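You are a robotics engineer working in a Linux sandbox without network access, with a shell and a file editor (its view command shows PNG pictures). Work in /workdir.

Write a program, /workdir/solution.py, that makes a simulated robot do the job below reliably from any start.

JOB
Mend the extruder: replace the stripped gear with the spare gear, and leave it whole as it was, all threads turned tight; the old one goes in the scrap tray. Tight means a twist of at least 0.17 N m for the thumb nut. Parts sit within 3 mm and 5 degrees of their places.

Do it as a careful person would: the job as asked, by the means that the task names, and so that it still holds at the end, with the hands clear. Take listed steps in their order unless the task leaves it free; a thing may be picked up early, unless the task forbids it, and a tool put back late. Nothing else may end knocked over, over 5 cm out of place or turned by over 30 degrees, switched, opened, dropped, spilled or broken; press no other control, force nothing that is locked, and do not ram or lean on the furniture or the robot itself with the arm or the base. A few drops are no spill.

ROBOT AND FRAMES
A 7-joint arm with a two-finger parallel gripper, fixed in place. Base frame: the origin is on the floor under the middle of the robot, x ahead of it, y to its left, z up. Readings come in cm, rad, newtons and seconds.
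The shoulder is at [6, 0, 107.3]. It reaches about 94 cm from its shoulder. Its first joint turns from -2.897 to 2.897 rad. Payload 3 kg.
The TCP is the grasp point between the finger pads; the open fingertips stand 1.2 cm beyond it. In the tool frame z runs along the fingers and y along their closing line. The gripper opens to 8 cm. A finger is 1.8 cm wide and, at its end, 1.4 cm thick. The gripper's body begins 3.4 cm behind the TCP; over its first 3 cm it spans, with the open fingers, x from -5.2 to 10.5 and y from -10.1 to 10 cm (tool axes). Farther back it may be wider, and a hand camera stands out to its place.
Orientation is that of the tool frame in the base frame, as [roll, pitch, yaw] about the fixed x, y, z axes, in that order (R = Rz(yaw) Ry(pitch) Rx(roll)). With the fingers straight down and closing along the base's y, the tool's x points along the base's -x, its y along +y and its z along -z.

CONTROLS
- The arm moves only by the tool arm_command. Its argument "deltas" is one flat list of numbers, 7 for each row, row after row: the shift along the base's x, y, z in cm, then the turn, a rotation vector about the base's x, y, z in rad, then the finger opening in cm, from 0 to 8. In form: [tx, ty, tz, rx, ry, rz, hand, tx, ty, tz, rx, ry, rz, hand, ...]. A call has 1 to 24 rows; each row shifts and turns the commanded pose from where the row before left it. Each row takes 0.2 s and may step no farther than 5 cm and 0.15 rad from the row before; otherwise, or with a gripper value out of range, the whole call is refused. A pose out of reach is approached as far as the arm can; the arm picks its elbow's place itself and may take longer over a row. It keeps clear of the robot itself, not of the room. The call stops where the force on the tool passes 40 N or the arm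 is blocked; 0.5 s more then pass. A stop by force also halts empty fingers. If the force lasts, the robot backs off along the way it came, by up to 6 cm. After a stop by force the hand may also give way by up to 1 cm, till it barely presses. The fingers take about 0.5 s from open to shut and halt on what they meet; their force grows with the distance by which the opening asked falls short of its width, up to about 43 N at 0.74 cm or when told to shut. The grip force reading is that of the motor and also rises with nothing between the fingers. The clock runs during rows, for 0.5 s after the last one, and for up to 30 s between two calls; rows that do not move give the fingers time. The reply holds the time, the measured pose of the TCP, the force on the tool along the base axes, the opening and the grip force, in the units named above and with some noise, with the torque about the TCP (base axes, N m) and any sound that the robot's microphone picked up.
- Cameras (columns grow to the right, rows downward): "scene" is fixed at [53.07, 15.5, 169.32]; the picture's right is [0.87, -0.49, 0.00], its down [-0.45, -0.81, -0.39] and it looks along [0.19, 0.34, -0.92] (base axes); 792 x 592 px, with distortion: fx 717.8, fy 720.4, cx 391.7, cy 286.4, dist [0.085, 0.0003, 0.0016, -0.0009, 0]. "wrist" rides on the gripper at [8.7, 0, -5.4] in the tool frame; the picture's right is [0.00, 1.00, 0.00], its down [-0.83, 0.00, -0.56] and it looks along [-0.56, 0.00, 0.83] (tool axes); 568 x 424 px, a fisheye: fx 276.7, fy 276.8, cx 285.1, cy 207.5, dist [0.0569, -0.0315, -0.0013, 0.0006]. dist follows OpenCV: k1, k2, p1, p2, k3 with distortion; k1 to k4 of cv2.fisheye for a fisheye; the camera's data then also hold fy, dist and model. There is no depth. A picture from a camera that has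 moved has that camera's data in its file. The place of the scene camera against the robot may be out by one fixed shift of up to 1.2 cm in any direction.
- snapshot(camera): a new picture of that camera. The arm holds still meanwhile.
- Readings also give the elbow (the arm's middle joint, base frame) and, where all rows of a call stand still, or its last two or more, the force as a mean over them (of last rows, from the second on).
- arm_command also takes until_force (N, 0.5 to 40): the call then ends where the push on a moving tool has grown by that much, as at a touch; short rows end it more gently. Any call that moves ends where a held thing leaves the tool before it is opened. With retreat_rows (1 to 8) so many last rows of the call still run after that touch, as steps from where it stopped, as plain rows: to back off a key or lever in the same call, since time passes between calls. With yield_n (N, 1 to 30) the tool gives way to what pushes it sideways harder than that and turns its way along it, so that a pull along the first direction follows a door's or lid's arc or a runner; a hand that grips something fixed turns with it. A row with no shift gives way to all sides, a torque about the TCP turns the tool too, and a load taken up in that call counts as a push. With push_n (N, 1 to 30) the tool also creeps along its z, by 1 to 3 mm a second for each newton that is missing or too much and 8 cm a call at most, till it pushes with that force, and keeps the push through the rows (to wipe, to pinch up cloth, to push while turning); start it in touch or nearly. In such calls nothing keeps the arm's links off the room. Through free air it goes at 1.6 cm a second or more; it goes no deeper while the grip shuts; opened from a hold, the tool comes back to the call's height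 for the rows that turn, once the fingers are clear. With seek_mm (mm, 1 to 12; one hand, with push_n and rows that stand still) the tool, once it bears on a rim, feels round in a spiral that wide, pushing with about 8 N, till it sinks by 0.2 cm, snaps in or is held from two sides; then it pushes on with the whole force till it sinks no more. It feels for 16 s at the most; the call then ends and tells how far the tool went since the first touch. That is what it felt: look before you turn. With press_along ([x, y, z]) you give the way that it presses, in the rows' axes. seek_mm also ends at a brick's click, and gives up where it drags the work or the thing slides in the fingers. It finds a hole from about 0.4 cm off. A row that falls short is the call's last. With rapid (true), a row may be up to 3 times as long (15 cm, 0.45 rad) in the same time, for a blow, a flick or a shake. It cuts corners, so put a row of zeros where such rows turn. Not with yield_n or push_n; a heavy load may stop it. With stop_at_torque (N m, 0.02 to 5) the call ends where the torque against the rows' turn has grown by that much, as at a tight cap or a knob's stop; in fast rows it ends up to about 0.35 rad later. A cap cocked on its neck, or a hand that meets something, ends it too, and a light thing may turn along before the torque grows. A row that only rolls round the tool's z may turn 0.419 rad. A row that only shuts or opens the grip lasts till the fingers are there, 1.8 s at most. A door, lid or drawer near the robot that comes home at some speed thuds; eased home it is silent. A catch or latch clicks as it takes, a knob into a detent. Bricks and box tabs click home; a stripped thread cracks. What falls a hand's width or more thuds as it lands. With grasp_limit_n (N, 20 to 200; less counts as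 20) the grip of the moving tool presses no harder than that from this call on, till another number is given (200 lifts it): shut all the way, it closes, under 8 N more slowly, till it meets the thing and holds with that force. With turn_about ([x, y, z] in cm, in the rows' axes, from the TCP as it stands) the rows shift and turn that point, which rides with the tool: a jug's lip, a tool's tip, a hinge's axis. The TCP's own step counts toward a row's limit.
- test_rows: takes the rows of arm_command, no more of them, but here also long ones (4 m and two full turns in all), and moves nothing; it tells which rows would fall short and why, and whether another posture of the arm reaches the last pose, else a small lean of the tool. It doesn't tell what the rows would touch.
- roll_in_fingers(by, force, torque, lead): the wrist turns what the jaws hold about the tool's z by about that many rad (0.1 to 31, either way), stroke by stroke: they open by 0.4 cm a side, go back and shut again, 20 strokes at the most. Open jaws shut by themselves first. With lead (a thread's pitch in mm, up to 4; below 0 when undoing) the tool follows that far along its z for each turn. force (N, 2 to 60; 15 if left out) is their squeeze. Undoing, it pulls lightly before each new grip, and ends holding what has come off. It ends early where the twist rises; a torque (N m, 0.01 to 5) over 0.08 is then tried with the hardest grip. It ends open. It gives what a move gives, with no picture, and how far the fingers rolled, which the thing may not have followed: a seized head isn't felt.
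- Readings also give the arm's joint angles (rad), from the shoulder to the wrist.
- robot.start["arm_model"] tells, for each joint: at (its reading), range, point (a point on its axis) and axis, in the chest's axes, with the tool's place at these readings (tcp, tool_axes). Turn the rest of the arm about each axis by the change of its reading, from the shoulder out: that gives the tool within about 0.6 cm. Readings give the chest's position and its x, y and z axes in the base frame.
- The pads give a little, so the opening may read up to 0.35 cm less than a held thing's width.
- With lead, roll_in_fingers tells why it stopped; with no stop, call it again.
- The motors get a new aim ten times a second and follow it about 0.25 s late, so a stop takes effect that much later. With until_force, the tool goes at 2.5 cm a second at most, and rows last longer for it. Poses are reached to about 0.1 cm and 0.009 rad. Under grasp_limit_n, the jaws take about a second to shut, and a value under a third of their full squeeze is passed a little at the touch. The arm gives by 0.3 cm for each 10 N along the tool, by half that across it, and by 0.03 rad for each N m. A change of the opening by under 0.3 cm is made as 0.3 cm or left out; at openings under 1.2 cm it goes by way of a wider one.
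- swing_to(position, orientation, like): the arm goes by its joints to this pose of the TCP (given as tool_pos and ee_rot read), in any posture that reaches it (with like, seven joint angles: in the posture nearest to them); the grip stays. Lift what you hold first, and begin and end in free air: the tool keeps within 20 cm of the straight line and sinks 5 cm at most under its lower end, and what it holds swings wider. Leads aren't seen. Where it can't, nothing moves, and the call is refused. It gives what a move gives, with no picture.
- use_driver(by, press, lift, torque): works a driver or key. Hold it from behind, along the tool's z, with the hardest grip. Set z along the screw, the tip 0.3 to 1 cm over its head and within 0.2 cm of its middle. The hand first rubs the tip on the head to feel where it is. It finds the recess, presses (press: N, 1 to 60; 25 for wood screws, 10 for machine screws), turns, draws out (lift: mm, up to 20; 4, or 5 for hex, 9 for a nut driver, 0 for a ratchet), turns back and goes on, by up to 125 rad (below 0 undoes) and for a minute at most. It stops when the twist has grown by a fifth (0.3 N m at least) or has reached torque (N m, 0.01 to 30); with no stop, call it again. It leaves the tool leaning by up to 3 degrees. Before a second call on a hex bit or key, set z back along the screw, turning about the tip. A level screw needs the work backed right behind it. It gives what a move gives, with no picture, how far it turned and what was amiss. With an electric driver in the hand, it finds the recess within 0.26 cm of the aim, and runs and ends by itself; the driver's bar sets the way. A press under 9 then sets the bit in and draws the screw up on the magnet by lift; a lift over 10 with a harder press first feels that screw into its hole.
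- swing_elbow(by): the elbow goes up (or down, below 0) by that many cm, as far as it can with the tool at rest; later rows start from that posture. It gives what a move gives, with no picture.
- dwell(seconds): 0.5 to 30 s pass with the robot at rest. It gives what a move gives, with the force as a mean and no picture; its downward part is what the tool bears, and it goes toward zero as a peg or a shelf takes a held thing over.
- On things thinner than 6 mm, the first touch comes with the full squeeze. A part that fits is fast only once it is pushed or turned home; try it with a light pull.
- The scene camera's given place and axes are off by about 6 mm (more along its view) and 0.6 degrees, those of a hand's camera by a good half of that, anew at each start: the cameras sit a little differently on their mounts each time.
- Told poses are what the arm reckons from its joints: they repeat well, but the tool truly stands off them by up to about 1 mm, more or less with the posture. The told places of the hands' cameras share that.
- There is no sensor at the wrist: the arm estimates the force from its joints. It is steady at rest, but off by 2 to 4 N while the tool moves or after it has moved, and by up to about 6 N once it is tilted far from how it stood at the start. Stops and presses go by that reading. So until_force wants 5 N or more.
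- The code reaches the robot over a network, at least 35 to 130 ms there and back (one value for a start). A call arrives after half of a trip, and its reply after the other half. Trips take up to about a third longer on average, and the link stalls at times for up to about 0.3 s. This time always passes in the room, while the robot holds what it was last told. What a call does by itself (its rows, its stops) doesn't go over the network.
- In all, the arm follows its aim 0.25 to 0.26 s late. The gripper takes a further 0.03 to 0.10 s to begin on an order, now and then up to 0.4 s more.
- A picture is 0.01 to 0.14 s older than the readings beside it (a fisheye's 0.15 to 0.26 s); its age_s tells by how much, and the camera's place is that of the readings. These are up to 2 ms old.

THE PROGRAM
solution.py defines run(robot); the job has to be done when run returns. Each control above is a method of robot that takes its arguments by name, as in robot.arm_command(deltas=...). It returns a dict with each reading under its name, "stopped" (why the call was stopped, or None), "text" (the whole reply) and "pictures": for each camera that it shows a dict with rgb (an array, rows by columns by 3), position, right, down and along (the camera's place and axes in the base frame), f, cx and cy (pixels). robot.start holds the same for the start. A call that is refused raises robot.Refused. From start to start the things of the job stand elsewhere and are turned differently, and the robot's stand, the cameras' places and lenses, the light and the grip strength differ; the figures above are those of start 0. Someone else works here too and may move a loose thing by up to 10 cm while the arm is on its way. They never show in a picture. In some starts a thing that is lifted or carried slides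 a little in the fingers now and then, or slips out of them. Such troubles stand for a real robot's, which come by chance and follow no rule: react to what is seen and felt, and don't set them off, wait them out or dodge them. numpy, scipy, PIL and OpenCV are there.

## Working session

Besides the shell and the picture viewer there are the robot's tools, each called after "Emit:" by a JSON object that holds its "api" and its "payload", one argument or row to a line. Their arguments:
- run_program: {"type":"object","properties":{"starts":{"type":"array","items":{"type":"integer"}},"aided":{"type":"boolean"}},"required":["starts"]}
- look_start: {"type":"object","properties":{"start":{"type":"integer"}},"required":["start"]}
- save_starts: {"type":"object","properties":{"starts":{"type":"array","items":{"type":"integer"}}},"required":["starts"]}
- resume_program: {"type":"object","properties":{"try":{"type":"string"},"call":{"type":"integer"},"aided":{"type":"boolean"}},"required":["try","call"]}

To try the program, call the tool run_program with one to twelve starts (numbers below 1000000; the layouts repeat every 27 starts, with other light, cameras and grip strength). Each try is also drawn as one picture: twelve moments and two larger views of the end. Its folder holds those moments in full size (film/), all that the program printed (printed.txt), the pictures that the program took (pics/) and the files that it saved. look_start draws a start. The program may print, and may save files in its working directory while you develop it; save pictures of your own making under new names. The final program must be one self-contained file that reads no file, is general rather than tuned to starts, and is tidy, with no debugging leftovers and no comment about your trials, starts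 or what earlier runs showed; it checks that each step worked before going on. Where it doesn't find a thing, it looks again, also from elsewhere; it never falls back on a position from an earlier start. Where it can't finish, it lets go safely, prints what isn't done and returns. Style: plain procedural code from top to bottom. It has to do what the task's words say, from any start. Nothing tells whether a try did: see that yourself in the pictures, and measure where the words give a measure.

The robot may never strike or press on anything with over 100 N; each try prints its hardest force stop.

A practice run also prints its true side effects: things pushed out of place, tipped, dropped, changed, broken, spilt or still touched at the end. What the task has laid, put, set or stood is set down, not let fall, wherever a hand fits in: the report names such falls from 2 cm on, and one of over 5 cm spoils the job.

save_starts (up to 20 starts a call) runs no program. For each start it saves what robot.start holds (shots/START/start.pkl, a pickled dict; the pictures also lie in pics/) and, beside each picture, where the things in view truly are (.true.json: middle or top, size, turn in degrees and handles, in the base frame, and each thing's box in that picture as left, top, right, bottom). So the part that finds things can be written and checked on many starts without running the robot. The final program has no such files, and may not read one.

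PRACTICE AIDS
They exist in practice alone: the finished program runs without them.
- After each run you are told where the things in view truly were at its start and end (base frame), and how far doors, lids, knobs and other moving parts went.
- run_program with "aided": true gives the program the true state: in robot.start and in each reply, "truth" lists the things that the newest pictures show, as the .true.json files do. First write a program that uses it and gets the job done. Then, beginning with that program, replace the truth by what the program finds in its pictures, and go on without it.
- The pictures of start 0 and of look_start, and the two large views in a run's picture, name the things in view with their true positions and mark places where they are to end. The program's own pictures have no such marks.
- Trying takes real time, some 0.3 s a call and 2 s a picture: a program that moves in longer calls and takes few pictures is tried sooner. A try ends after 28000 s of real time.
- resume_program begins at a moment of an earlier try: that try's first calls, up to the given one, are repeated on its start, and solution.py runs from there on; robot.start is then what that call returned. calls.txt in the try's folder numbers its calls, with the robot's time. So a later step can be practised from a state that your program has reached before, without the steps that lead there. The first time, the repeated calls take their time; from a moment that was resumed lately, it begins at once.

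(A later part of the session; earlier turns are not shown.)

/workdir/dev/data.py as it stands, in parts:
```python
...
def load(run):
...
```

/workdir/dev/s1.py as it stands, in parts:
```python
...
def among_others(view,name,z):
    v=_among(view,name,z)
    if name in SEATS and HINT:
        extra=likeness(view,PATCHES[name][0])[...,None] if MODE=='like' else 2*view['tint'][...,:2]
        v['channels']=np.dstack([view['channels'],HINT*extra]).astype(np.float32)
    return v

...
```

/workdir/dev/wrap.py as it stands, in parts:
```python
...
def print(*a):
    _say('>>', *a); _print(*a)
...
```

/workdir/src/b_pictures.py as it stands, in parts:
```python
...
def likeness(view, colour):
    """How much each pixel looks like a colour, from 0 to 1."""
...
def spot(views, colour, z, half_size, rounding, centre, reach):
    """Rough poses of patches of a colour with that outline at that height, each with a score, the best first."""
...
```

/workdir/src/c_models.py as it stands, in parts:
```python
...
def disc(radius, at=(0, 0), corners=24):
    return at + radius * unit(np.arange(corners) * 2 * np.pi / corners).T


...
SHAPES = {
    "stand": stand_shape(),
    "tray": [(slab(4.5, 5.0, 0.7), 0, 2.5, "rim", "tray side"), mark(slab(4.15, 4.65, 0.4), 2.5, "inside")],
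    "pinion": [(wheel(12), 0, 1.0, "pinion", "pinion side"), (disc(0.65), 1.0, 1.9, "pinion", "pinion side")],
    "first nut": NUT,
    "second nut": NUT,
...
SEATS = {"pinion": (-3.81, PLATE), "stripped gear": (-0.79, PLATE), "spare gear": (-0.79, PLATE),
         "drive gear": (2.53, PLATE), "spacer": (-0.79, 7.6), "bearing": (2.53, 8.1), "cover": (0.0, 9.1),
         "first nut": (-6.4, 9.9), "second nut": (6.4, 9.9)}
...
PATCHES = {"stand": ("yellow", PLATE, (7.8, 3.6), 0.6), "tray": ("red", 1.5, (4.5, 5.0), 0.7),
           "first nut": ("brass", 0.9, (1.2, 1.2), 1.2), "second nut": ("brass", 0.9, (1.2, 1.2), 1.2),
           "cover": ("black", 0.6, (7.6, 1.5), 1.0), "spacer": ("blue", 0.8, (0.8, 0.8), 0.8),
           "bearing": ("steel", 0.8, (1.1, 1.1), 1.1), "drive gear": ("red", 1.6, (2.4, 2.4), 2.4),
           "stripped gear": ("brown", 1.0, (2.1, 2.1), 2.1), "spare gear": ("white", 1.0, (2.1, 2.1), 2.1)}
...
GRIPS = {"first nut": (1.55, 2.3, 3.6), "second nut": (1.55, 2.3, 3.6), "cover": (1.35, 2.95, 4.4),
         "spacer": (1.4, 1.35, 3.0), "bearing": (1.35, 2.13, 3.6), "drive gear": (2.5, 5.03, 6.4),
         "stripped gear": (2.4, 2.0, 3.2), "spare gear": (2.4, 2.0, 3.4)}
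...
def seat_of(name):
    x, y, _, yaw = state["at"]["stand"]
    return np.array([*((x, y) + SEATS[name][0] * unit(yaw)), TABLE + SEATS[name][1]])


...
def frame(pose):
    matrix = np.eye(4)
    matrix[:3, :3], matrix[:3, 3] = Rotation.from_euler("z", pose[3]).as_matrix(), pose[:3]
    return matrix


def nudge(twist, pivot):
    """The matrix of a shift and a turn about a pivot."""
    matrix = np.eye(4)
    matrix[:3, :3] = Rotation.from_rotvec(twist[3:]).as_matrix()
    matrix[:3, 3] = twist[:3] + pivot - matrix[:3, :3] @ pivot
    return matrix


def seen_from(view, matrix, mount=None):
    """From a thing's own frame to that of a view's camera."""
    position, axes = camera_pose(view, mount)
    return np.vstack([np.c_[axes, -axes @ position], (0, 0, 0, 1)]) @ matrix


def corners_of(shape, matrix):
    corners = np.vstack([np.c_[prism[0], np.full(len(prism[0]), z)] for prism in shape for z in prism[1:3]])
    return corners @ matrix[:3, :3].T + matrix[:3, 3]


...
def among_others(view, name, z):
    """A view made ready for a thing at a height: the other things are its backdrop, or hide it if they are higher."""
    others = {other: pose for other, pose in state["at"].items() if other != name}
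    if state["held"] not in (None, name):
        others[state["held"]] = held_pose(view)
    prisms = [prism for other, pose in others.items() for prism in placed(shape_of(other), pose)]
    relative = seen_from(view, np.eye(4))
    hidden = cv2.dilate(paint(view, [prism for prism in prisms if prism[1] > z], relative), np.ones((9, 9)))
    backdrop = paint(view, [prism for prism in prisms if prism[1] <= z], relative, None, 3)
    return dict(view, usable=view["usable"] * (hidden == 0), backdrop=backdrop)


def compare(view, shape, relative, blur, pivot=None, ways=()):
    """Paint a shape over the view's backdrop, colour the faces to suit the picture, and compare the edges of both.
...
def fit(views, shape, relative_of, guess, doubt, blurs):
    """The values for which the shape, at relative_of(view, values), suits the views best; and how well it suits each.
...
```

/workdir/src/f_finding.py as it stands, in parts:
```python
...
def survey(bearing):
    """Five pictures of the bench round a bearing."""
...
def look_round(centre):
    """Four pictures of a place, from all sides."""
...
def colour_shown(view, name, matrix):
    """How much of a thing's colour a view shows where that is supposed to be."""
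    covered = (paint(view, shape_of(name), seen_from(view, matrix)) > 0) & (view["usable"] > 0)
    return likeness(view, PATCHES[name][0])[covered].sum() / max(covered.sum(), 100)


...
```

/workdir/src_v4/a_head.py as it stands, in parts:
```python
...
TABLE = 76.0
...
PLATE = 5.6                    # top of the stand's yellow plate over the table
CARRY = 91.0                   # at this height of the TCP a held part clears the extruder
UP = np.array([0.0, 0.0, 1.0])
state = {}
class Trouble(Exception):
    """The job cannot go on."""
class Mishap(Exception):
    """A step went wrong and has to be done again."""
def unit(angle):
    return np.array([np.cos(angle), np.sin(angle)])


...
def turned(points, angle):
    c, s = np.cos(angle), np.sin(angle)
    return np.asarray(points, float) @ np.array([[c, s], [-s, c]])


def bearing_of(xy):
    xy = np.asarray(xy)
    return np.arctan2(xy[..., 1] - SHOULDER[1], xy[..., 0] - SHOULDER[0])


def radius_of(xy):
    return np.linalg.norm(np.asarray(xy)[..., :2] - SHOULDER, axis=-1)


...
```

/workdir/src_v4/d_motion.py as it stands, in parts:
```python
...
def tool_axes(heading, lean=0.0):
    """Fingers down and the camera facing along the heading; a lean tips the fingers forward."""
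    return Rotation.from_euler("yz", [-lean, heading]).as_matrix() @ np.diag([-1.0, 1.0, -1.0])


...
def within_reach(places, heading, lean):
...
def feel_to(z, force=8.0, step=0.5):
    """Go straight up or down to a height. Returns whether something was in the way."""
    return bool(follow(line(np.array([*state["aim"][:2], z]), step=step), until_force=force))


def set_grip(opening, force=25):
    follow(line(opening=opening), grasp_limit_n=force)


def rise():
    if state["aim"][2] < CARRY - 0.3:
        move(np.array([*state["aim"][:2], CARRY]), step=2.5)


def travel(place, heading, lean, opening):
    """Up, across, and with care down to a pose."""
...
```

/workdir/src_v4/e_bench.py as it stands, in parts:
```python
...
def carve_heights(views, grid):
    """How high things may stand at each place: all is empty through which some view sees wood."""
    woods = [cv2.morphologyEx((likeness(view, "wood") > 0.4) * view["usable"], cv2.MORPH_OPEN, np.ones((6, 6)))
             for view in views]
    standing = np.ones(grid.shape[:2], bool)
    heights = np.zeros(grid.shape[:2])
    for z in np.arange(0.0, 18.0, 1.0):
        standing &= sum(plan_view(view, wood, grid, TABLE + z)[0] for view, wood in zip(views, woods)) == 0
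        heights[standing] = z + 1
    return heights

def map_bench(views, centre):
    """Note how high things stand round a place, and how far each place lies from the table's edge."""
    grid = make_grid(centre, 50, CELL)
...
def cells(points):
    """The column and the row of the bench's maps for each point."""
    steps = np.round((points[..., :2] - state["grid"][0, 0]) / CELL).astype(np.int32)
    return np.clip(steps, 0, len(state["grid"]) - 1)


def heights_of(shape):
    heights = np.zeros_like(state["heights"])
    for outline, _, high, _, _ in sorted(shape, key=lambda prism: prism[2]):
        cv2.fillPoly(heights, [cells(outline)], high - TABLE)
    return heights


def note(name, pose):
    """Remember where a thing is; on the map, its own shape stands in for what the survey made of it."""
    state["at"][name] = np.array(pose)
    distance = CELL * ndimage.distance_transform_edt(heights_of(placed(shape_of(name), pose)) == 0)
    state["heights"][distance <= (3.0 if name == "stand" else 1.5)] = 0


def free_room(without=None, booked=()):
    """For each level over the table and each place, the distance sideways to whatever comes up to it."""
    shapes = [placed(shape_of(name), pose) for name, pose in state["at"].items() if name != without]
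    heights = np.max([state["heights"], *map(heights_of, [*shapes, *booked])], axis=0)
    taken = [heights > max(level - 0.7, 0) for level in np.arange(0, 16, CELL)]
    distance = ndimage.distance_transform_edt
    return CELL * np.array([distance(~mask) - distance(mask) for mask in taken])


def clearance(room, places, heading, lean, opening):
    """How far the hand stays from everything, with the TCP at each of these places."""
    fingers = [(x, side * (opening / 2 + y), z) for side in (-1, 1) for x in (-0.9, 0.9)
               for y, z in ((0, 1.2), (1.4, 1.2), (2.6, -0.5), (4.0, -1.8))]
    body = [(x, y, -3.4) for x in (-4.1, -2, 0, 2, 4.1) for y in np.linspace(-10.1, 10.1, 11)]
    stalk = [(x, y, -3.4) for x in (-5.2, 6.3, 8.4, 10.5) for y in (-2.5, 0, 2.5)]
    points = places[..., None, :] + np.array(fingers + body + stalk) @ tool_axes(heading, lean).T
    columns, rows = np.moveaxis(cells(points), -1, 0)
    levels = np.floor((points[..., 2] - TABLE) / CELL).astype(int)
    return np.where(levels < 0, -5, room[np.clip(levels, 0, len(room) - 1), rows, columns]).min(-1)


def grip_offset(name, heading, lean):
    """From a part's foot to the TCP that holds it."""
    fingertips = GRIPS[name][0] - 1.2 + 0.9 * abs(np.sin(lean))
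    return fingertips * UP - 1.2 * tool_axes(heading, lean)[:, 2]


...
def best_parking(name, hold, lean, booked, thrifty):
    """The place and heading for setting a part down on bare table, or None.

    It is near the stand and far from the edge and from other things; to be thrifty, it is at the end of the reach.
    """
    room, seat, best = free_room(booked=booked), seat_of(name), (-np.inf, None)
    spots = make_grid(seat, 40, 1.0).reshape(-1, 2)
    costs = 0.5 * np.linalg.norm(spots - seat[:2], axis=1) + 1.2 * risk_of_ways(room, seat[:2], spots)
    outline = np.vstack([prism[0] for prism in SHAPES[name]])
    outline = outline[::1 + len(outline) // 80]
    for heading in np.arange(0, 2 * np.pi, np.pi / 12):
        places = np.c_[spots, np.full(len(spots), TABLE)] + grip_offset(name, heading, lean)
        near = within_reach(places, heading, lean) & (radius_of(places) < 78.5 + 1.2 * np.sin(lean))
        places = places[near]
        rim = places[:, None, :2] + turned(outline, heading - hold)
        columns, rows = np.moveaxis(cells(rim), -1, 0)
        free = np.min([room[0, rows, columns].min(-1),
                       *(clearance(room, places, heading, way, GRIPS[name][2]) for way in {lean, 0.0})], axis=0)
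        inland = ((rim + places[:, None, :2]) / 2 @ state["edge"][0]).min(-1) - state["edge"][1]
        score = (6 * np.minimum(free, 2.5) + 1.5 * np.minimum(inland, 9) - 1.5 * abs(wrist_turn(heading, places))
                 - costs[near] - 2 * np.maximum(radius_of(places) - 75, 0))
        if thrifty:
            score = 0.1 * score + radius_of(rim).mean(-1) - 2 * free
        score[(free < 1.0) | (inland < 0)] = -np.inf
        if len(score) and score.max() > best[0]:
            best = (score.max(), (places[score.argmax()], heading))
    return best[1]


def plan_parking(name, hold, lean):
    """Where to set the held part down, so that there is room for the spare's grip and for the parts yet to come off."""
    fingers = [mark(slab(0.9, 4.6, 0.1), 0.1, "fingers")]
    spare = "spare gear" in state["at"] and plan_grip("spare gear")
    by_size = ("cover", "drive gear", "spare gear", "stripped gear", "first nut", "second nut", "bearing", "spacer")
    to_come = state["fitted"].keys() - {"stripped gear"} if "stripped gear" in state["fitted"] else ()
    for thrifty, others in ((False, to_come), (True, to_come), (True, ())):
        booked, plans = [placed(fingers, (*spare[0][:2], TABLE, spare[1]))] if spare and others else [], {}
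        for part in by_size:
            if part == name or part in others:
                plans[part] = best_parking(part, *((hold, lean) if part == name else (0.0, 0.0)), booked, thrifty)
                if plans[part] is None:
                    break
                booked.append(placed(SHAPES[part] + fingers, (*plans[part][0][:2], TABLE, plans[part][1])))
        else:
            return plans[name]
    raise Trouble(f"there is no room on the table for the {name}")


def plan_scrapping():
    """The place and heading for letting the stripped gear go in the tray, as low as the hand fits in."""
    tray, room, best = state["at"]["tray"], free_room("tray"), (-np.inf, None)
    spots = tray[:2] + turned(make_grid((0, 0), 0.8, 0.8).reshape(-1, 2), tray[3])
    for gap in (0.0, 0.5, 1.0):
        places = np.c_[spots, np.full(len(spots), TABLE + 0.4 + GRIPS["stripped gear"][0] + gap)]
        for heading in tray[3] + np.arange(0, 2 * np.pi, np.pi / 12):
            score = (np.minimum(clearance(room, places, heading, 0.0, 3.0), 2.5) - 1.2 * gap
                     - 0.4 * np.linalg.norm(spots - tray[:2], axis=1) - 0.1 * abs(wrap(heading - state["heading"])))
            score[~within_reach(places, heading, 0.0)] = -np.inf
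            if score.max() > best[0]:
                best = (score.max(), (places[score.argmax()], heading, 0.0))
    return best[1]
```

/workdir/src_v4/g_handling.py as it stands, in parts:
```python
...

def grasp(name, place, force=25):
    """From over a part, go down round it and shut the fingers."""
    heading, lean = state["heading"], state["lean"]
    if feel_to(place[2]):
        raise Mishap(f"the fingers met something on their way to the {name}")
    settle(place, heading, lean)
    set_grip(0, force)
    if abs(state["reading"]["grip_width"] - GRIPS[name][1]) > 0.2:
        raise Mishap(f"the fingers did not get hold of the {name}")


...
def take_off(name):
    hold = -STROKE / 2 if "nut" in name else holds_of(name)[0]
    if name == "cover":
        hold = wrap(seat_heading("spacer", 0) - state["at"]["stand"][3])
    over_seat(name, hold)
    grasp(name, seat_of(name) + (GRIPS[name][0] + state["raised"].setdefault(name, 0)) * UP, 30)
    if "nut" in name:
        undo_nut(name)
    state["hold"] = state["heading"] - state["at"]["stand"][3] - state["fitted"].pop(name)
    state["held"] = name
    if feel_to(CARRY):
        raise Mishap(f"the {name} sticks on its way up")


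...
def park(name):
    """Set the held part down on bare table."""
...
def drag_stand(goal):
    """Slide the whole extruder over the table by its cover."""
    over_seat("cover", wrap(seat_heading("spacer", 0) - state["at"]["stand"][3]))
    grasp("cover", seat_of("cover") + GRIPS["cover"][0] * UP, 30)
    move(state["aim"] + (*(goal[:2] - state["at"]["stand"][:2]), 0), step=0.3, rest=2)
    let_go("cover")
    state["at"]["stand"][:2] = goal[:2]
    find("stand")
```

```bash
cd /workdir && cp -r src src_v5 && python3 - <<'EOF'
import re
def sub(path, old, new, count=1):
    s=open(path).read()
    assert old in s, (path, old)
    open(path,'w').write(s.replace(old,new,count))

# ---- models
sub('src/c_models.py','''    return dict(view, usable=view["usable"] * (hidden == 0), backdrop=backdrop)
''','''    channels = np.dstack([view["channels"], 100 * likeness(view, PATCHES[name][0])]) if name in SEATS else view["channels"]
    return dict(view, usable=view["usable"] * (hidden == 0), backdrop=backdrop, channels=channels)
''')

# ---- bench
sub('src/e_bench.py','''    return heights

def map_bench''','''    return heights


def map_bench''')
sub('src/e_bench.py','''    for outline, _, high, _, _ in sorted(shape, key=lambda prism: prism[2]):
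        cv2.fillPoly(heights, [cells(outline)], high - TABLE)
    return heights
''','''    for outline, _, high, top, _ in sorted(shape, key=lambda prism: prism[2]):
        cv2.fillPoly(heights, [cells(outline)], TRAY_FLOOR if top == "inside" else high - TABLE)
        cv2.polylines(heights, [cells(outline)], True, high - TABLE)
    return heights
''')
sub('src/a_head.py','''CARRY = 91.0 ''','''TRAY_FLOOR = 0.4
CARRY = 91.0 ''')
sub('src/e_bench.py','''def free_room(without=None, booked=()):
    """For each level over the table and each place, the distance sideways to whatever comes up to it."""''','''def free_room(without=None, booked=(), headroom=0.7):
    """For each level over the table and each place, the distance sideways to whatever comes near that level."""''')
sub('src/e_bench.py','max(level - 0.7, 0)','max(level - headroom, 0)')
sub('src/e_bench.py','''def clearance(room, places, heading, lean, opening):
    """How far the hand stays from everything, with the TCP at each of these places."""
    fingers''','''def hand_points(heading, lean, opening):
    """The corners of the hand, from the TCP."""
    fingers''')
sub('src/e_bench.py','''    points = places[..., None, :] + np.array(fingers + body + stalk) @ tool_axes(heading, lean).T
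''','''    wrist = [(5 * x, 5 * y, z) for x, y in ((-1, 0), (1, 0), (0, -1), (0, 1)) for z in (-8, -13, -18, -23)]
    return np.array(fingers + body + stalk + wrist) @ tool_axes(heading, lean).T


def lowest_height(lean):
    """How low the TCP can go before some part of the hand meets the table."""
    points = hand_points(0, lean, 0)
    return TABLE + np.max(0.1 + 0.04 * np.hypot(points[:, 0], points[:, 2]) - points[:, 2])


def clearance(room, places, heading, lean, opening):
    """How far the hand stays from everything, with the TCP at each of these places."""
    points = places[..., None, :] + hand_points(heading, lean, opening)
''')
sub('src/e_bench.py','''        places = np.c_[spots, np.full(len(spots), TABLE)] + grip_offset(name, heading, lean)
''','''        places = np.c_[spots, np.full(len(spots), TABLE)] + grip_offset(name, heading, lean)
        places[:, 2] = np.maximum(places[:, 2], lowest_height(lean))
''')
sub('src/e_bench.py','''            return plans[name]
    raise Trouble(f"there is no room on the table for the {name}")
''','''            return plans[name]
    return None
''')
sub('src/e_bench.py','TABLE + 0.4 + GRIPS["stripped gear"][0] + gap','TABLE + TRAY_FLOOR + GRIPS["stripped gear"][0] + gap')
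EOF
grep -n "r=\|radius" runs/013_start27/trace.txt | head -3; grep "sight spare" runs/013_start27/trace.txt runs/015_start27/trace.txt | cut -c1-160; cat dev/bench.py | head -30
```

```text
runs/013_start27/trace.txt:29 61s sight spare gear OK z 91 share 0.69 [84.45 35.32 76.    1.12] err [ 0.02 -0.09] yaw 25.2 tilt 0.0
runs/013_start27/trace.txt:33 65s sight spare gear OK z 91 share 0.67 [84.48 35.31 76.    2.47] err [ 0.04 -0.11] yaw 12.4 tilt 0.0
runs/015_start27/trace.txt:32 73s sight spare gear OK z 91 share 0.73 [84.5  35.34 76.    0.23] err [ 0.07 -0.1 ] yaw -26.0 tilt 0.0
runs/015_start27/trace.txt:36 77s sight spare gear OK z 91 share 0.72 [84.51 35.32 76.    1.57] err [ 0.07 -0.12] yaw -39.3 tilt 0.0
runs/015_start27/trace.txt:43 91s sight spare gear OK z 85 share 0.77 [84.45 35.41 76.    1.8 ] err [-0.05  0.  ] yaw -26.0 tilt 0.0
runs/015_start27/trace.txt:47 95s sight spare gear OK z 85 share 0.86 [84.48 35.41 76.    2.25] err [-0.08 -0.02] yaw -0.2 tilt 0.0
runs/015_start27/trace.txt:55 107s sight spare gear OK z 85 share 0.79 [84.48 35.4  76.    2.7 ] err [-0.07  0.04] yaw 25.5 tilt 0.0
runs/015_start27/trace.txt:63 120s sight spare gear OK z 85 share 0.79 [84.48 35.38 76.    2.7 ] err [-0.09  0.  ] yaw 25.5 tilt 0.0
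exec(open('h.py').read())
cv2.setNumThreads(1)
import collections
B=pickle.load(open('/tmp/bench.pkl','rb'))
def get(b):
    d=dict(b,pic=dict(b['pic'],rgb=cv2.imdecode(b['pic']['rgb'],1))); import copy; d['state']=copy.deepcopy(b['state']); return restore(d)
def note(name,pose): state['at'][name]=np.array(pose)
def bench(names,every=1,verbose=False):
    R=collections.defaultdict(list); fp=fit_pose; sh=[0]
    def spy(*a):
        r=fp(*a); sh[0]=r[1]; return r
    globals()['fit_pose']=spy
    for b in [b for b in B if any(n in b['name'] for n in names)][::every]:
        v=get(b); t=tpose(b['true']); n=b['name']
        if np.linalg.norm(state['at'][n][:2]-t[:2])>3 or t[2]>76.1: continue
        t0=time.process_time(); ok=sight(v,n); p=state['at'][n]
        row=[ok,sh[0],np.linalg.norm(p[:2]-t[:2]),abs(np.degrees(wrap(p[3]-t[3],TURNS.get(n,(1e-9,))[0]))),time.process_time()-t0]
        R[n.split()[-1] if 'nut' in n else n,v['hand'][2]>88].append(row)
        if verbose and (not ok or row[2]>.3): print(b['run'],b['i'],n,np.array(row))
    globals()['fit_pose']=fp
    for k,r in sorted(R.items()):
        r=np.array(r); print(k,'n',len(r),'ok',int(r[:,0].sum()),'share',np.percentile(r[:,1],[0,10,50]),'err',np.percentile(r[:,2],[50,90,100]),'yaw>3:',(r[:,3]>3).sum(),'t %.1f'%r[:,4].mean())
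if __name__=='__main__' and len(sys.argv)>1: bench(sys.argv[1].split(','),int(sys.argv[2]),True)
```

```bash
cd /workdir && sed -n 1,24p runs/015_start27/trace.txt | cut -c1-200; echo; head -c 900 runs/015_start27/printed.txt; echo; sed -n 1,14p runs/013_start27/trace.txt | cut -c1-160; python3 - <<'EOF'
import json,numpy as np
for s in range(27):
    T={}
    for c in('scene','wrist'):
        for x in json.load(open(f'shots/{s}/pics/000_{c}.true.json'))['things']:
            if 'centre' in x: T[x['name']]=x
    r=lambda n: '%.0f'%np.hypot(T[n]['centre'][0]-6,T[n]['centre'][1]) if n in T else '-'
    print(s,r('extruder stand'),r('spare gear'),r('scrap tray'),end=' | ')
EOF
```

```text
22 31s calib 5 [-0.17  0.13  0.11 -1.37  2.45  2.75]
28 68s sight tray OK z 91 share 0.83 [56.05 56.64 76.    0.19] err [-0.01 -0.07] yaw -0.4 tilt 0.0
32 73s sight spare gear OK z 91 share 0.73 [84.5  35.34 76.    0.23] err [ 0.07 -0.1 ] yaw -26.0 tilt 0.0
36 77s sight spare gear OK z 91 share 0.72 [84.51 35.32 76.    1.57] err [ 0.07 -0.12] yaw -39.3 tilt 0.0
43 91s sight spare gear OK z 85 share 0.77 [84.45 35.41 76.    1.8 ] err [-0.05  0.  ] yaw -26.0 tilt 0.0
47 95s sight spare gear OK z 85 share 0.86 [84.48 35.41 76.    2.25] err [-0.08 -0.02] yaw -0.2 tilt 0.0
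55 107s sight spare gear OK z 85 share 0.79 [84.48 35.4  76.    2.7 ] err [-0.07  0.04] yaw 25.5 tilt 0.0
63 120s sight spare gear OK z 85 share 0.79 [84.48 35.38 76.    2.7 ] err [-0.09  0.  ] yaw 25.5 tilt 0.0

real 304 cpu 34 sim 130 calls 70
Traceback (most recent call last):
  File "solution.py", line 1305, in run
    _run(Proxy(robot))
    ~~~~^^^^^^^^^^^^^^
  File "solution.py", line 1222, in run
    if plan is None or plan[2]: pick_up('spare gear'); park('spare gear')
                                ~~~~~~~^^^^^^^^^^^^^^
  File "solution.py", line 1279, in _w
    r = f(*a, **k); after(r, *a, **k); return r
  File "solution.py", line 1039, in pick_up
    grasp(name, place)
    ~~~~~^^^^^^^^^^^^^
  File "solution.py", line 952, in grasp
    raise Mishap(f"the fingers did not get hold of the {name}")
<run_path>.Mishap: the fingers did not get hold of the spare gear

21 29s calib 5 [-0.17  0.1   0.11 -0.41  1.94  3.46]
25 56s sight tray OK z 91 share 0.83 [56.05 56.62 76.    0.19] err [-0.03 -0.09] yaw -0.3 tilt 0.0
29 61s sight spare gear OK z 91 share 0.69 [84.45 35.32 76.    1.12] err [ 0.02 -0.09] yaw 25.2 tilt 0.0
33 65s sight spare gear OK z 91 share 0.67 [84.48 35.31 76.    2.47] err [ 0.04 -0.11] yaw 12.4 tilt 0.0
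33 65s >> The job is not done: the hand cannot get at the spare gear.
0 74 86 76 | 1 67 61 65 | 2 77 60 - | 3 76 62 62 | 4 77 73 - | 5 75 58 73 | 6 66 72 65 | 7 62 73 62 | 8 76 76 68 | 9 76 69 - | 10 74 55 61 | 11 76 77 - | 12 76 63 67 | 13 76 67 - | 14 79 64 - | 15 74 58 54 | 16 66 47 - | 17 75 86 - | 18 78 78 68 | 19 72 68 65 | 20 79 66 65 | 21 74 67 68 | 22 70 71 56 | 23 80 71 - | 24 72 69 - | 25 58 77 - | 26 77 75 - | 
```

```bash
cd /workdir && python3 - <<'EOF'
import pickle,numpy as np
np.set_printoptions(precision=2,suppress=True,linewidth=200)
L=pickle.load(open('runs/015_start27/log.pkl','rb'))
for i,(t,r) in enumerate(L):
    if i<36: continue
    T=[(x['centre'],x.get('yaw')) for x in r.get('truth',[]) if x['name']=='spare gear' and 'centre' in x] if r.get('pictures') else ''
    print(i,'%.0f'%r['time_s'],t[-28:],np.array(r['tool_pos']),np.array(r['ee_rot']),r['grip_width'],(r['stopped'] or '')[:30],T)
EOF
ls runs/015_start27 runs/015_start27/film
```

```text
runs/015_start27:
calls.txt
film
film.png
log.pkl
pics
printed.txt
solution.py
trace.txt

runs/015_start27/film:
00_0s.png
01_12s.png
02_19s.png
03_31s.png
04_67s.png
05_72s.png
06_84s.png
07_90s.png
08_102s.png
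09_114s.png
10_121s.png
11_130s.pngTraceback (most recent call last):
  File "<stdin>", line 7, in <module>
KeyError: 'time_s'
```

```bash
cd /workdir && python3 - <<'EOF'
import pickle,numpy as np
np.set_printoptions(precision=2,suppress=True,linewidth=200)
L=pickle.load(open('runs/015_start27/log.pkl','rb'))
for i,(t,r) in enumerate(L):
    if i<36: continue
    if r.get('pictures'): print(i,'PIC',[(x['centre'],x.get('yaw')) for x in r.get('truth',[]) if x['name']=='spare gear' and 'centre' in x]); continue
    print(i,'%.0f'%r['time_s'],t[-22:],np.array(r['tool_pos']),np.array(r['ee_rot']),r['grip_width'],(r['stopped'] or '')[:30])
EOF
```

```text
36 PIC [([84.4, 35.4, 77.0], -51.0)]
37 78 spare gear/travel/move [69.55 28.19 91.02] [-3.14  0.   -2.72] 8.0 
38 84 spare gear/travel/move [69.66 28.13 91.11] [ 3.14 -0.45  0.25] 8.0 
39 85 spare gear/travel/move [83.94 35.23 91.04] [ 3.14 -0.45  0.26] 3.42 
40 88 re gear/travel/feel_to [83.96 35.21 84.72] [ 3.14 -0.45  0.26] 3.42 
41 90 ear/travel/settle/move [83.96 35.19 84.74] [ 3.14 -0.45  0.25] 3.42 
42 91 ear/travel/settle/move [83.97 35.21 84.62] [ 3.14 -0.45  0.25] 3.42 
43 PIC [([84.4, 35.4, 77.0], -51.0)]
44 93 spare gear/travel/move [83.9  35.45 84.63] [-3.13 -0.45 -0.04] 3.42 
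45 94 ear/travel/settle/move [83.9  35.44 84.63] [-3.13 -0.45 -0.04] 3.42 
46 95 ear/travel/settle/move [83.99 35.39 84.72] [ 3.14 -0.45 -0.04] 3.42 
47 PIC [([84.4, 35.4, 77.0], -51.0)]
48 97  gear/travel/rise/move [83.95 35.41 91.  ] [ 3.14 -0.45 -0.04] 3.42 
49 98 spare gear/travel/move [70.   28.28 91.01] [ 3.14 -0.45 -0.04] 3.42 
50 100 spare gear/travel/move [70.   28.25 91.02] [ 3.14 -0.45  0.42] 3.42 
51 102 spare gear/travel/move [84.04 35.15 91.  ] [ 3.14 -0.45  0.42] 3.42 
52 105 re gear/travel/feel_to [84.02 35.21 84.72] [ 3.14 -0.45  0.42] 3.42 
53 106 ear/travel/settle/move [84.01 35.21 84.72] [ 3.14 -0.45  0.42] 3.42 
54 107 ear/travel/settle/move [84.02 35.18 84.61] [ 3.14 -0.45  0.42] 3.42 
55 PIC [([84.4, 35.4, 77.0], -51.0)]
56 109  gear/travel/rise/move [83.97 35.17 90.94] [ 3.14 -0.45  0.42] 3.42 
57 110 spare gear/travel/move [69.94 28.27 90.93] [ 3.14 -0.45  0.42] 3.42 
58 112 spare gear/travel/move [69.95 28.37 91.  ] [-3.14 -0.6  -0.19] 3.42 
59 114 spare gear/travel/move [83.85 35.51 90.99] [-3.14 -0.6  -0.18] 3.42 
60 117 re gear/travel/feel_to [83.82 35.48 84.72] [-3.14 -0.6  -0.18] 3.42 
61 118 ear/travel/settle/move [83.8  35.46 84.69] [-3.14 -0.6  -0.18] 3.42 
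62 120 ear/travel/settle/move [83.86 35.55 84.69] [-3.14 -0.6  -0.18] 3.42 
63 PIC [([84.4, 35.4, 77.0], -51.0)]
64 121 spare gear/settle/move [83.86 35.55 84.69] [-3.14 -0.6  -0.18] 3.42 
65 122 spare gear/settle/move [83.82 35.47 84.69] [-3.14 -0.6  -0.18] 3.42 
66 126 are gear/grasp/feel_to [83.84 35.54 78.66] [-3.14 -0.6  -0.18] 3.42 
67 127 gear/grasp/settle/move [83.84 35.53 78.68] [-3.14 -0.6  -0.18] 3.42 
68 128 gear/grasp/settle/move [83.84 35.52 78.69] [ 3.14 -0.6  -0.18] 3.42 
69 130 re gear/grasp/set_grip [83.85 35.51 78.69] [ 3.14 -0.6  -0.18] 0.0 
```

View /workdir/runs/015_start27/film/11_130s.png

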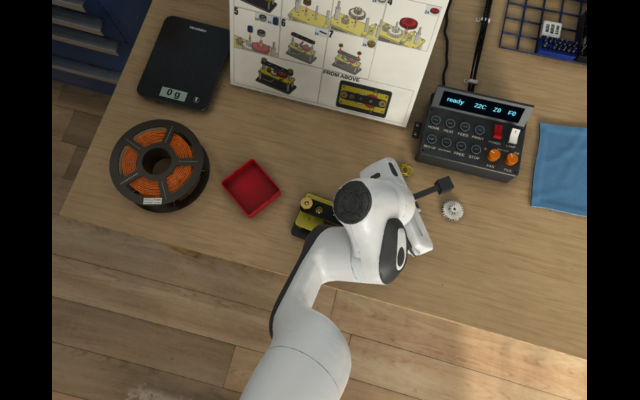

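```bash
cd /workdir && cat > src/h_fallen.py <<'EOF'


# ---------------------------------------------------------------- parts that have fallen
# A fallen part may lie any way up, so its pose is a matrix.

REVERSIBLE = ("cover", "spacer", "bearing")
LEANS = np.array([-1.0, -0.9, -0.75, -0.6, -0.45, -0.3, -0.15, 0.0, 0.15, 0.3, 0.4])


def toothless(name):
    return [(disc(np.linalg.norm(outline, axis=1).mean()) if len(outline) > 60 else outline, *rest)
            for outline, *rest in SHAPES[name]]


def widest_of(name):
    """The middle of a part's widest prism, and the width of that."""
    outline, low, high, _, _ = max(toothless(name), key=lambda prism: prism[0].max())
    return UP * (low + high) / 2, 2 * outline[:, 1].max()


def tilt_of(name, axis):
    return np.arccos(np.clip(abs(axis[2]) if name in REVERSIBLE else axis[2], -1, 1))


def lies_over(name, place, half_size):
    pose = state["at"][name]
    return (abs(turned(place[:2] - pose[:2], -pose[3])) < half_size).all()


def in_tray(place):
    return lies_over("tray", place, (4.2, 4.7))


def rested(name, matrix):
    """A pose near the table, with the part's lowest point put on what lies beneath that."""
    corners, matrix = corners_of(SHAPES[name], matrix), matrix.copy()
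    lowest = corners[corners[:, 2].argmin()]
    if lowest[2] < TABLE + 2:
        floor = 0.8 if lies_over("stand", lowest, (8.5, 5.0)) else TRAY_FLOOR * in_tray(lowest)
        matrix[2, 3] += TABLE + floor - lowest[2]
    return matrix


def share_of(views, name, matrix, blur):
    """How well a pose suits the three views that it suits best."""
    return np.sort([compare(view, toothless(name), seen_from(view, matrix), blur)[0] for view in views])[-3:].mean()


def fit_freely(views, name, matrix, blurs, shift=(1, 1, 1), turn=0.4):
    middle = widest_of(name)[0]
    twist = fit(views, toothless(name), lambda view, twist: seen_from(view, matrix @ nudge(twist, middle)),
                np.zeros(6), [*shift, turn, turn, turn / 2 * (name == "cover")], blurs)[0]
    return matrix @ nudge(twist, middle)


def height_on_seat(views, name):
    """How far over its seat the views show a part on its axle or stud; None if they do not show it there."""
    seat = seat_of(name)
    views = [among_others(view, name, seat[2] + 2.5) for view in views]
    matrix = max((frame((*(seat + z * UP), state["at"]["stand"][3])) for z in (0, 0.5, 1, 1.5, 2)),
                 key=lambda matrix: share_of(views, name, matrix, 3.5))
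    matrix = fit_freely(views, name, matrix, (3.5, 2, 2), (0.1, 0.1, 0.5), 0.02)
    shown = share_of(views, name, matrix, 2) > 0.35 and max(colour_shown(view, name, matrix) for view in views) > 0.3
    return max(matrix[2, 3] - seat[2], 0) if shown and np.linalg.norm(matrix[:2, 3] - seat[:2]) < 0.4 else None


def unaccounted(view, colour):
    """A view in which a colour counts only as far as the known things do not account for it."""
    known, alike = among_others(view, None, np.inf)["backdrop"][1::3, 1::3], likeness(view, colour)
    usual = np.bincount(known.ravel(), (alike * view["usable"]).ravel()) / (np.bincount(known.ravel(), view["usable"].ravel()) + 1)
    usual[0] = 0
    return dict(view, **{colour: np.clip(alike - ndimage.maximum_filter(usual[known], 5), 0, 1).astype(np.float32)})


def likely_places(views, name, centre, reach):
    """Rough poses of patches of a part's colour at any height, the likeliest first."""
    colour, _, half_size, rounding = PATCHES[name]
    views, found = [unaccounted(view, colour) for view in views], []
    for z in (0.8, 1.8, 3, 4.5, 6.3, 7.5, 9, 10.5):
        for pose, score in spot(views, colour, z, half_size, rounding, centre, reach):
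            cluttered = state["heights"][tuple(cells(pose)[::-1])] > 0
            distance = np.linalg.norm(pose[:2] - centre[:2])
            if radius_of(pose) < 92 and pose[:2] @ state["edge"][0] > state["edge"][1] - 2:
                found.append((pose + (0, 0, z, 0), score - 0.5 * cluttered - 0.2 * distance / reach))
    poses = []
    for pose, _ in sorted(found, key=lambda found: -found[1]):
        if all(np.linalg.norm((pose - other)[:3] * (1, 1, 0.4)) > 1 + rounding for other in poses):
            poses.append(pose)
    return poses


def fit_fallen(views, name, rough):
    """The pose, any way up, in which a part near a rough place suits the views best; and how well it does."""
    views, middle = [among_others(view, name, rough[2]) for view in views], widest_of(name)[0]
    start = frame(rough - (*middle, 0))
    if name == "cover":
        tips = [(0, 0), (0.4, 0), (0.4, np.pi), (0.6, np.pi / 2), (0.6, -np.pi / 2)]
    else:
        tips = [(0, 0), (np.pi, 0)] + [(tilt * np.pi / 4, way * np.pi / 4) for tilt in (1, 2, 3) for way in range(8)]
        start = fit_freely(views, name, start, (8, 6, 5), turn=0)
    starts = [start @ nudge(np.array([0, 0, 0, *(tilt * unit(way + np.pi / 2)), 0]), middle) for tilt, way in tips]
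    likeliest = {0, *np.argsort([share_of(views, name, matrix, 3.5) for matrix in starts])[-3:]}
    best = max((fit_freely(views, name, starts[k], (5, 3.5, 3.5, 3.5)) for k in likeliest),
               key=lambda matrix: share_of(views, name, matrix, 3.5))
    flipped = best @ nudge(np.array([0, 0, 0, 0, np.pi, 0]), middle)
    both_ways = [rested(name, fit_freely(views, name, matrix, (3.5, 2, 2, 2))) for matrix in (best, flipped)]
    return max(((matrix, share_of(views, name, matrix, 2)) for matrix in both_ways), key=lambda fitted: fitted[1])


def make_out(views, name, centre):
    """The pose of a fallen part in the views of a place, or None."""
    best = (None, 0.33)
    for rough in likely_places(views, name, centre, 16)[:6]:
        matrix, share = fit_fallen(views, name, rough)
        in_the_open = not lies_over("stand", matrix[:3, 3], (10.0, 6.5))
        coloured = np.mean([colour_shown(view, name, matrix) for view in views]) > 0.15
        if share > max(best[1], 0.5 * in_the_open) and coloured:
            best = (matrix, share)
        if best[1] > 0.65:
            break
    return best[0]


def locate(name):
    """The pose of the fallen part, sought round its last place and then all over the bench; None if it is on its seat."""
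    tried, centre = [], state["grid"].mean((0, 1))
    for aside in (0.0, 0.0, 0.3, -0.3, 0.15, -0.15, 0.0, 0.0):
        place = state["fallen"]
        views = look_round(place)
        raised = height_on_seat(views, name) if np.linalg.norm(place[:2] - seat_of(name)[:2]) < 12 else None
        if raised is not None:
            state["fitted"][name], state["raised"][name] = 0.0, raised
            return None
        matrix = make_out(views, name, place)
        if matrix is None:
            tried.append(place)
            poses = likely_places(survey(bearing_of(centre) + aside), name, centre, 45) + [seat_of(name), place]
            state["fallen"] = max(poses, key=lambda pose: all(np.linalg.norm(pose[:2] - old[:2]) > 5 for old in tried))[:3]
            continue
        state["fallen"] = matrix[:3, 3]
        if np.linalg.norm(matrix[:2, 3] - place[:2]) < 6:
            return matrix
    raise Trouble(f"the {name} fell and was not found")


def plan_salvage(name, matrix):
    """The place, heading, lean and opening for gripping a fallen part across its width, so that it can be righted."""
    axis, room, best = matrix[:3, 2], free_room(name, headroom=0), (-np.inf, None)
    middle, width = (1.6 * UP, GRIPS[name][1]) if "gear" in name and GRIPS[name][1] < 3 and axis[2] > 0.95 else widest_of(name)
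    depths = np.arange(-0.4, 0.7, 0.1)
    for heading in np.arange(0, 2 * np.pi, np.pi / 24):
        skew = abs(matrix[:2, 0 if name == "cover" else 2] @ unit(heading + np.pi / 2))
        for lean in LEANS if skew < 0.2 else ():
            axes = tool_axes(heading, lean)
            tilt = min(tilt_of(name, tool_axes(0, other) @ axes.T @ axis) for other in LEANS[1:])
            places = matrix[:3] @ (*middle, 1) - depths[:, None] * UP - 1.2 * axes[:, 2]
            bite = depths + 0.45 * abs(axis[2]) + 0.6 * abs(np.sin(lean))
            for gap in (1.4, 0.8):
                free = clearance(room, places - 0.1 * UP, heading, lean, width + gap)
                score = np.minimum(free, 1.5) + gap + 2 * np.minimum(bite, 0.7) - 4 * tilt - 3 * skew - 0.5 * abs(lean)
                score[(free < 0.4) | (bite < 0.25) | ~within_reach(places, heading, lean)] = -np.inf
                if score.max() > best[0]:
                    best = (score.max(), (places[score.argmax()], heading, lean, width + gap))
    return best[1]


def salvage(name, matrix):
    """Take a fallen part up from wherever it lies."""
    plan = plan_salvage(name, matrix)
    if plan is None:
        raise Trouble(f"the hand cannot get at the fallen {name}")
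    place, heading, lean, opening = plan
    travel(np.array([*place[:2], max(place[2] + 3, CARRY - 1)]), heading, lean, opening)
    grasp(name, place, (GRIPS[name][1] - 0.5, opening - 0.3))
    axes = tool_axes(heading, lean)
    state["held"], state["hold"] = name, 0.0
    state["in hand"] = np.c_[axes.T @ matrix[:3, :3], axes.T @ (matrix[:3, 3] - place)]
    if feel_to(max(place[2] + 3, CARRY), 12):
        raise Mishap(f"the {name} sticks on its way up")


def lay_down(name):
    """Set the salvaged part down on bare table, as nearly upright as the hand can lean."""
    def touch_height(lean):
        return TABLE - corners_of(SHAPES[name], tool_axes(0, lean) @ state["in hand"])[:, 2].min()

    def cost(lean):
        gap = max(lowest_height(lean) - touch_height(lean), 0)
        return tilt_of(name, tool_axes(0, lean) @ state["in hand"][:, 2]) + 0.2 * gap + 9 * (gap > 1.5)

    for lean in sorted(LEANS, key=cost):
        plan = plan_parking(name, 0.0, lean)
        if plan:
            break
    else:
        raise Trouble(f"there is no room on the table for the {name}")
    place, heading = plan
    height = max(touch_height(lean), lowest_height(lean))
    travel(np.array([*place[:2], height + 4]), heading, lean, None)
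    if feel_to(height + 1.2):
        raise Mishap("something lies where the part was to be set down")
    feel_to(max(height - 1.0, lowest_height(lean)), 5, 0.2)
    state["held"], state["fallen"] = None, place
    set_grip(min(state["reading"]["grip_width"] + 2.0, 8.0))
    rise()


def retrieve(name):
    """Find a part that has fallen, and see to it that it stands upright on bare table."""
    for attempt in range(8):
        if state["held"]:
            lay_down(name)
        matrix = locate(name)
        if matrix is None:
            state["fallen"] = None
            take_off(name)
            return park(name)
        if attempt and tilt_of(name, matrix[:3, 2]) < 0.2 and matrix[2, 3] < TABLE + 2:
            state["fallen"] = None
            return note(name, [*matrix[:2, 3], TABLE, np.arctan2(matrix[1, 0], matrix[0, 0])])
        salvage(name, matrix)
    raise Trouble(f"the {name} does not stand upright")
EOF
python3 - <<'EOF'
def sub(path, old, new, count=1):
    s=open(path).read()
    assert old in s, (path, old)
    open(path,'w').write(s.replace(old,new,count))
g='src/g_handling.py'
sub(g,'''def grasp(name, place, force=25):
    """From over a part, go down round it and shut the fingers."""''','''def grasp(name, place, widths=None, force=25):
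    """From over a part, go down round it and shut the fingers; they have to halt between two widths."""
    least, most = widths or (GRIPS[name][1] - 0.2, GRIPS[name][1] + 0.2)''')
sub(g,'''    if abs(state["reading"]["grip_width"] - GRIPS[name][1]) > 0.2:
        raise Mishap(f"the fingers did not get hold''','''    if not least < state["reading"]["grip_width"] < most:
        raise Mishap(f"the fingers did not get hold''')
sub(g,'.setdefault(name, 0)) * UP, 30)','.get(name, 0)) * UP, force=30)')
sub(g,'''GRIPS["cover"][0] * UP, 30)''','''GRIPS["cover"][0] * UP, force=30)''')
EOF
```

```text
(no output)
```

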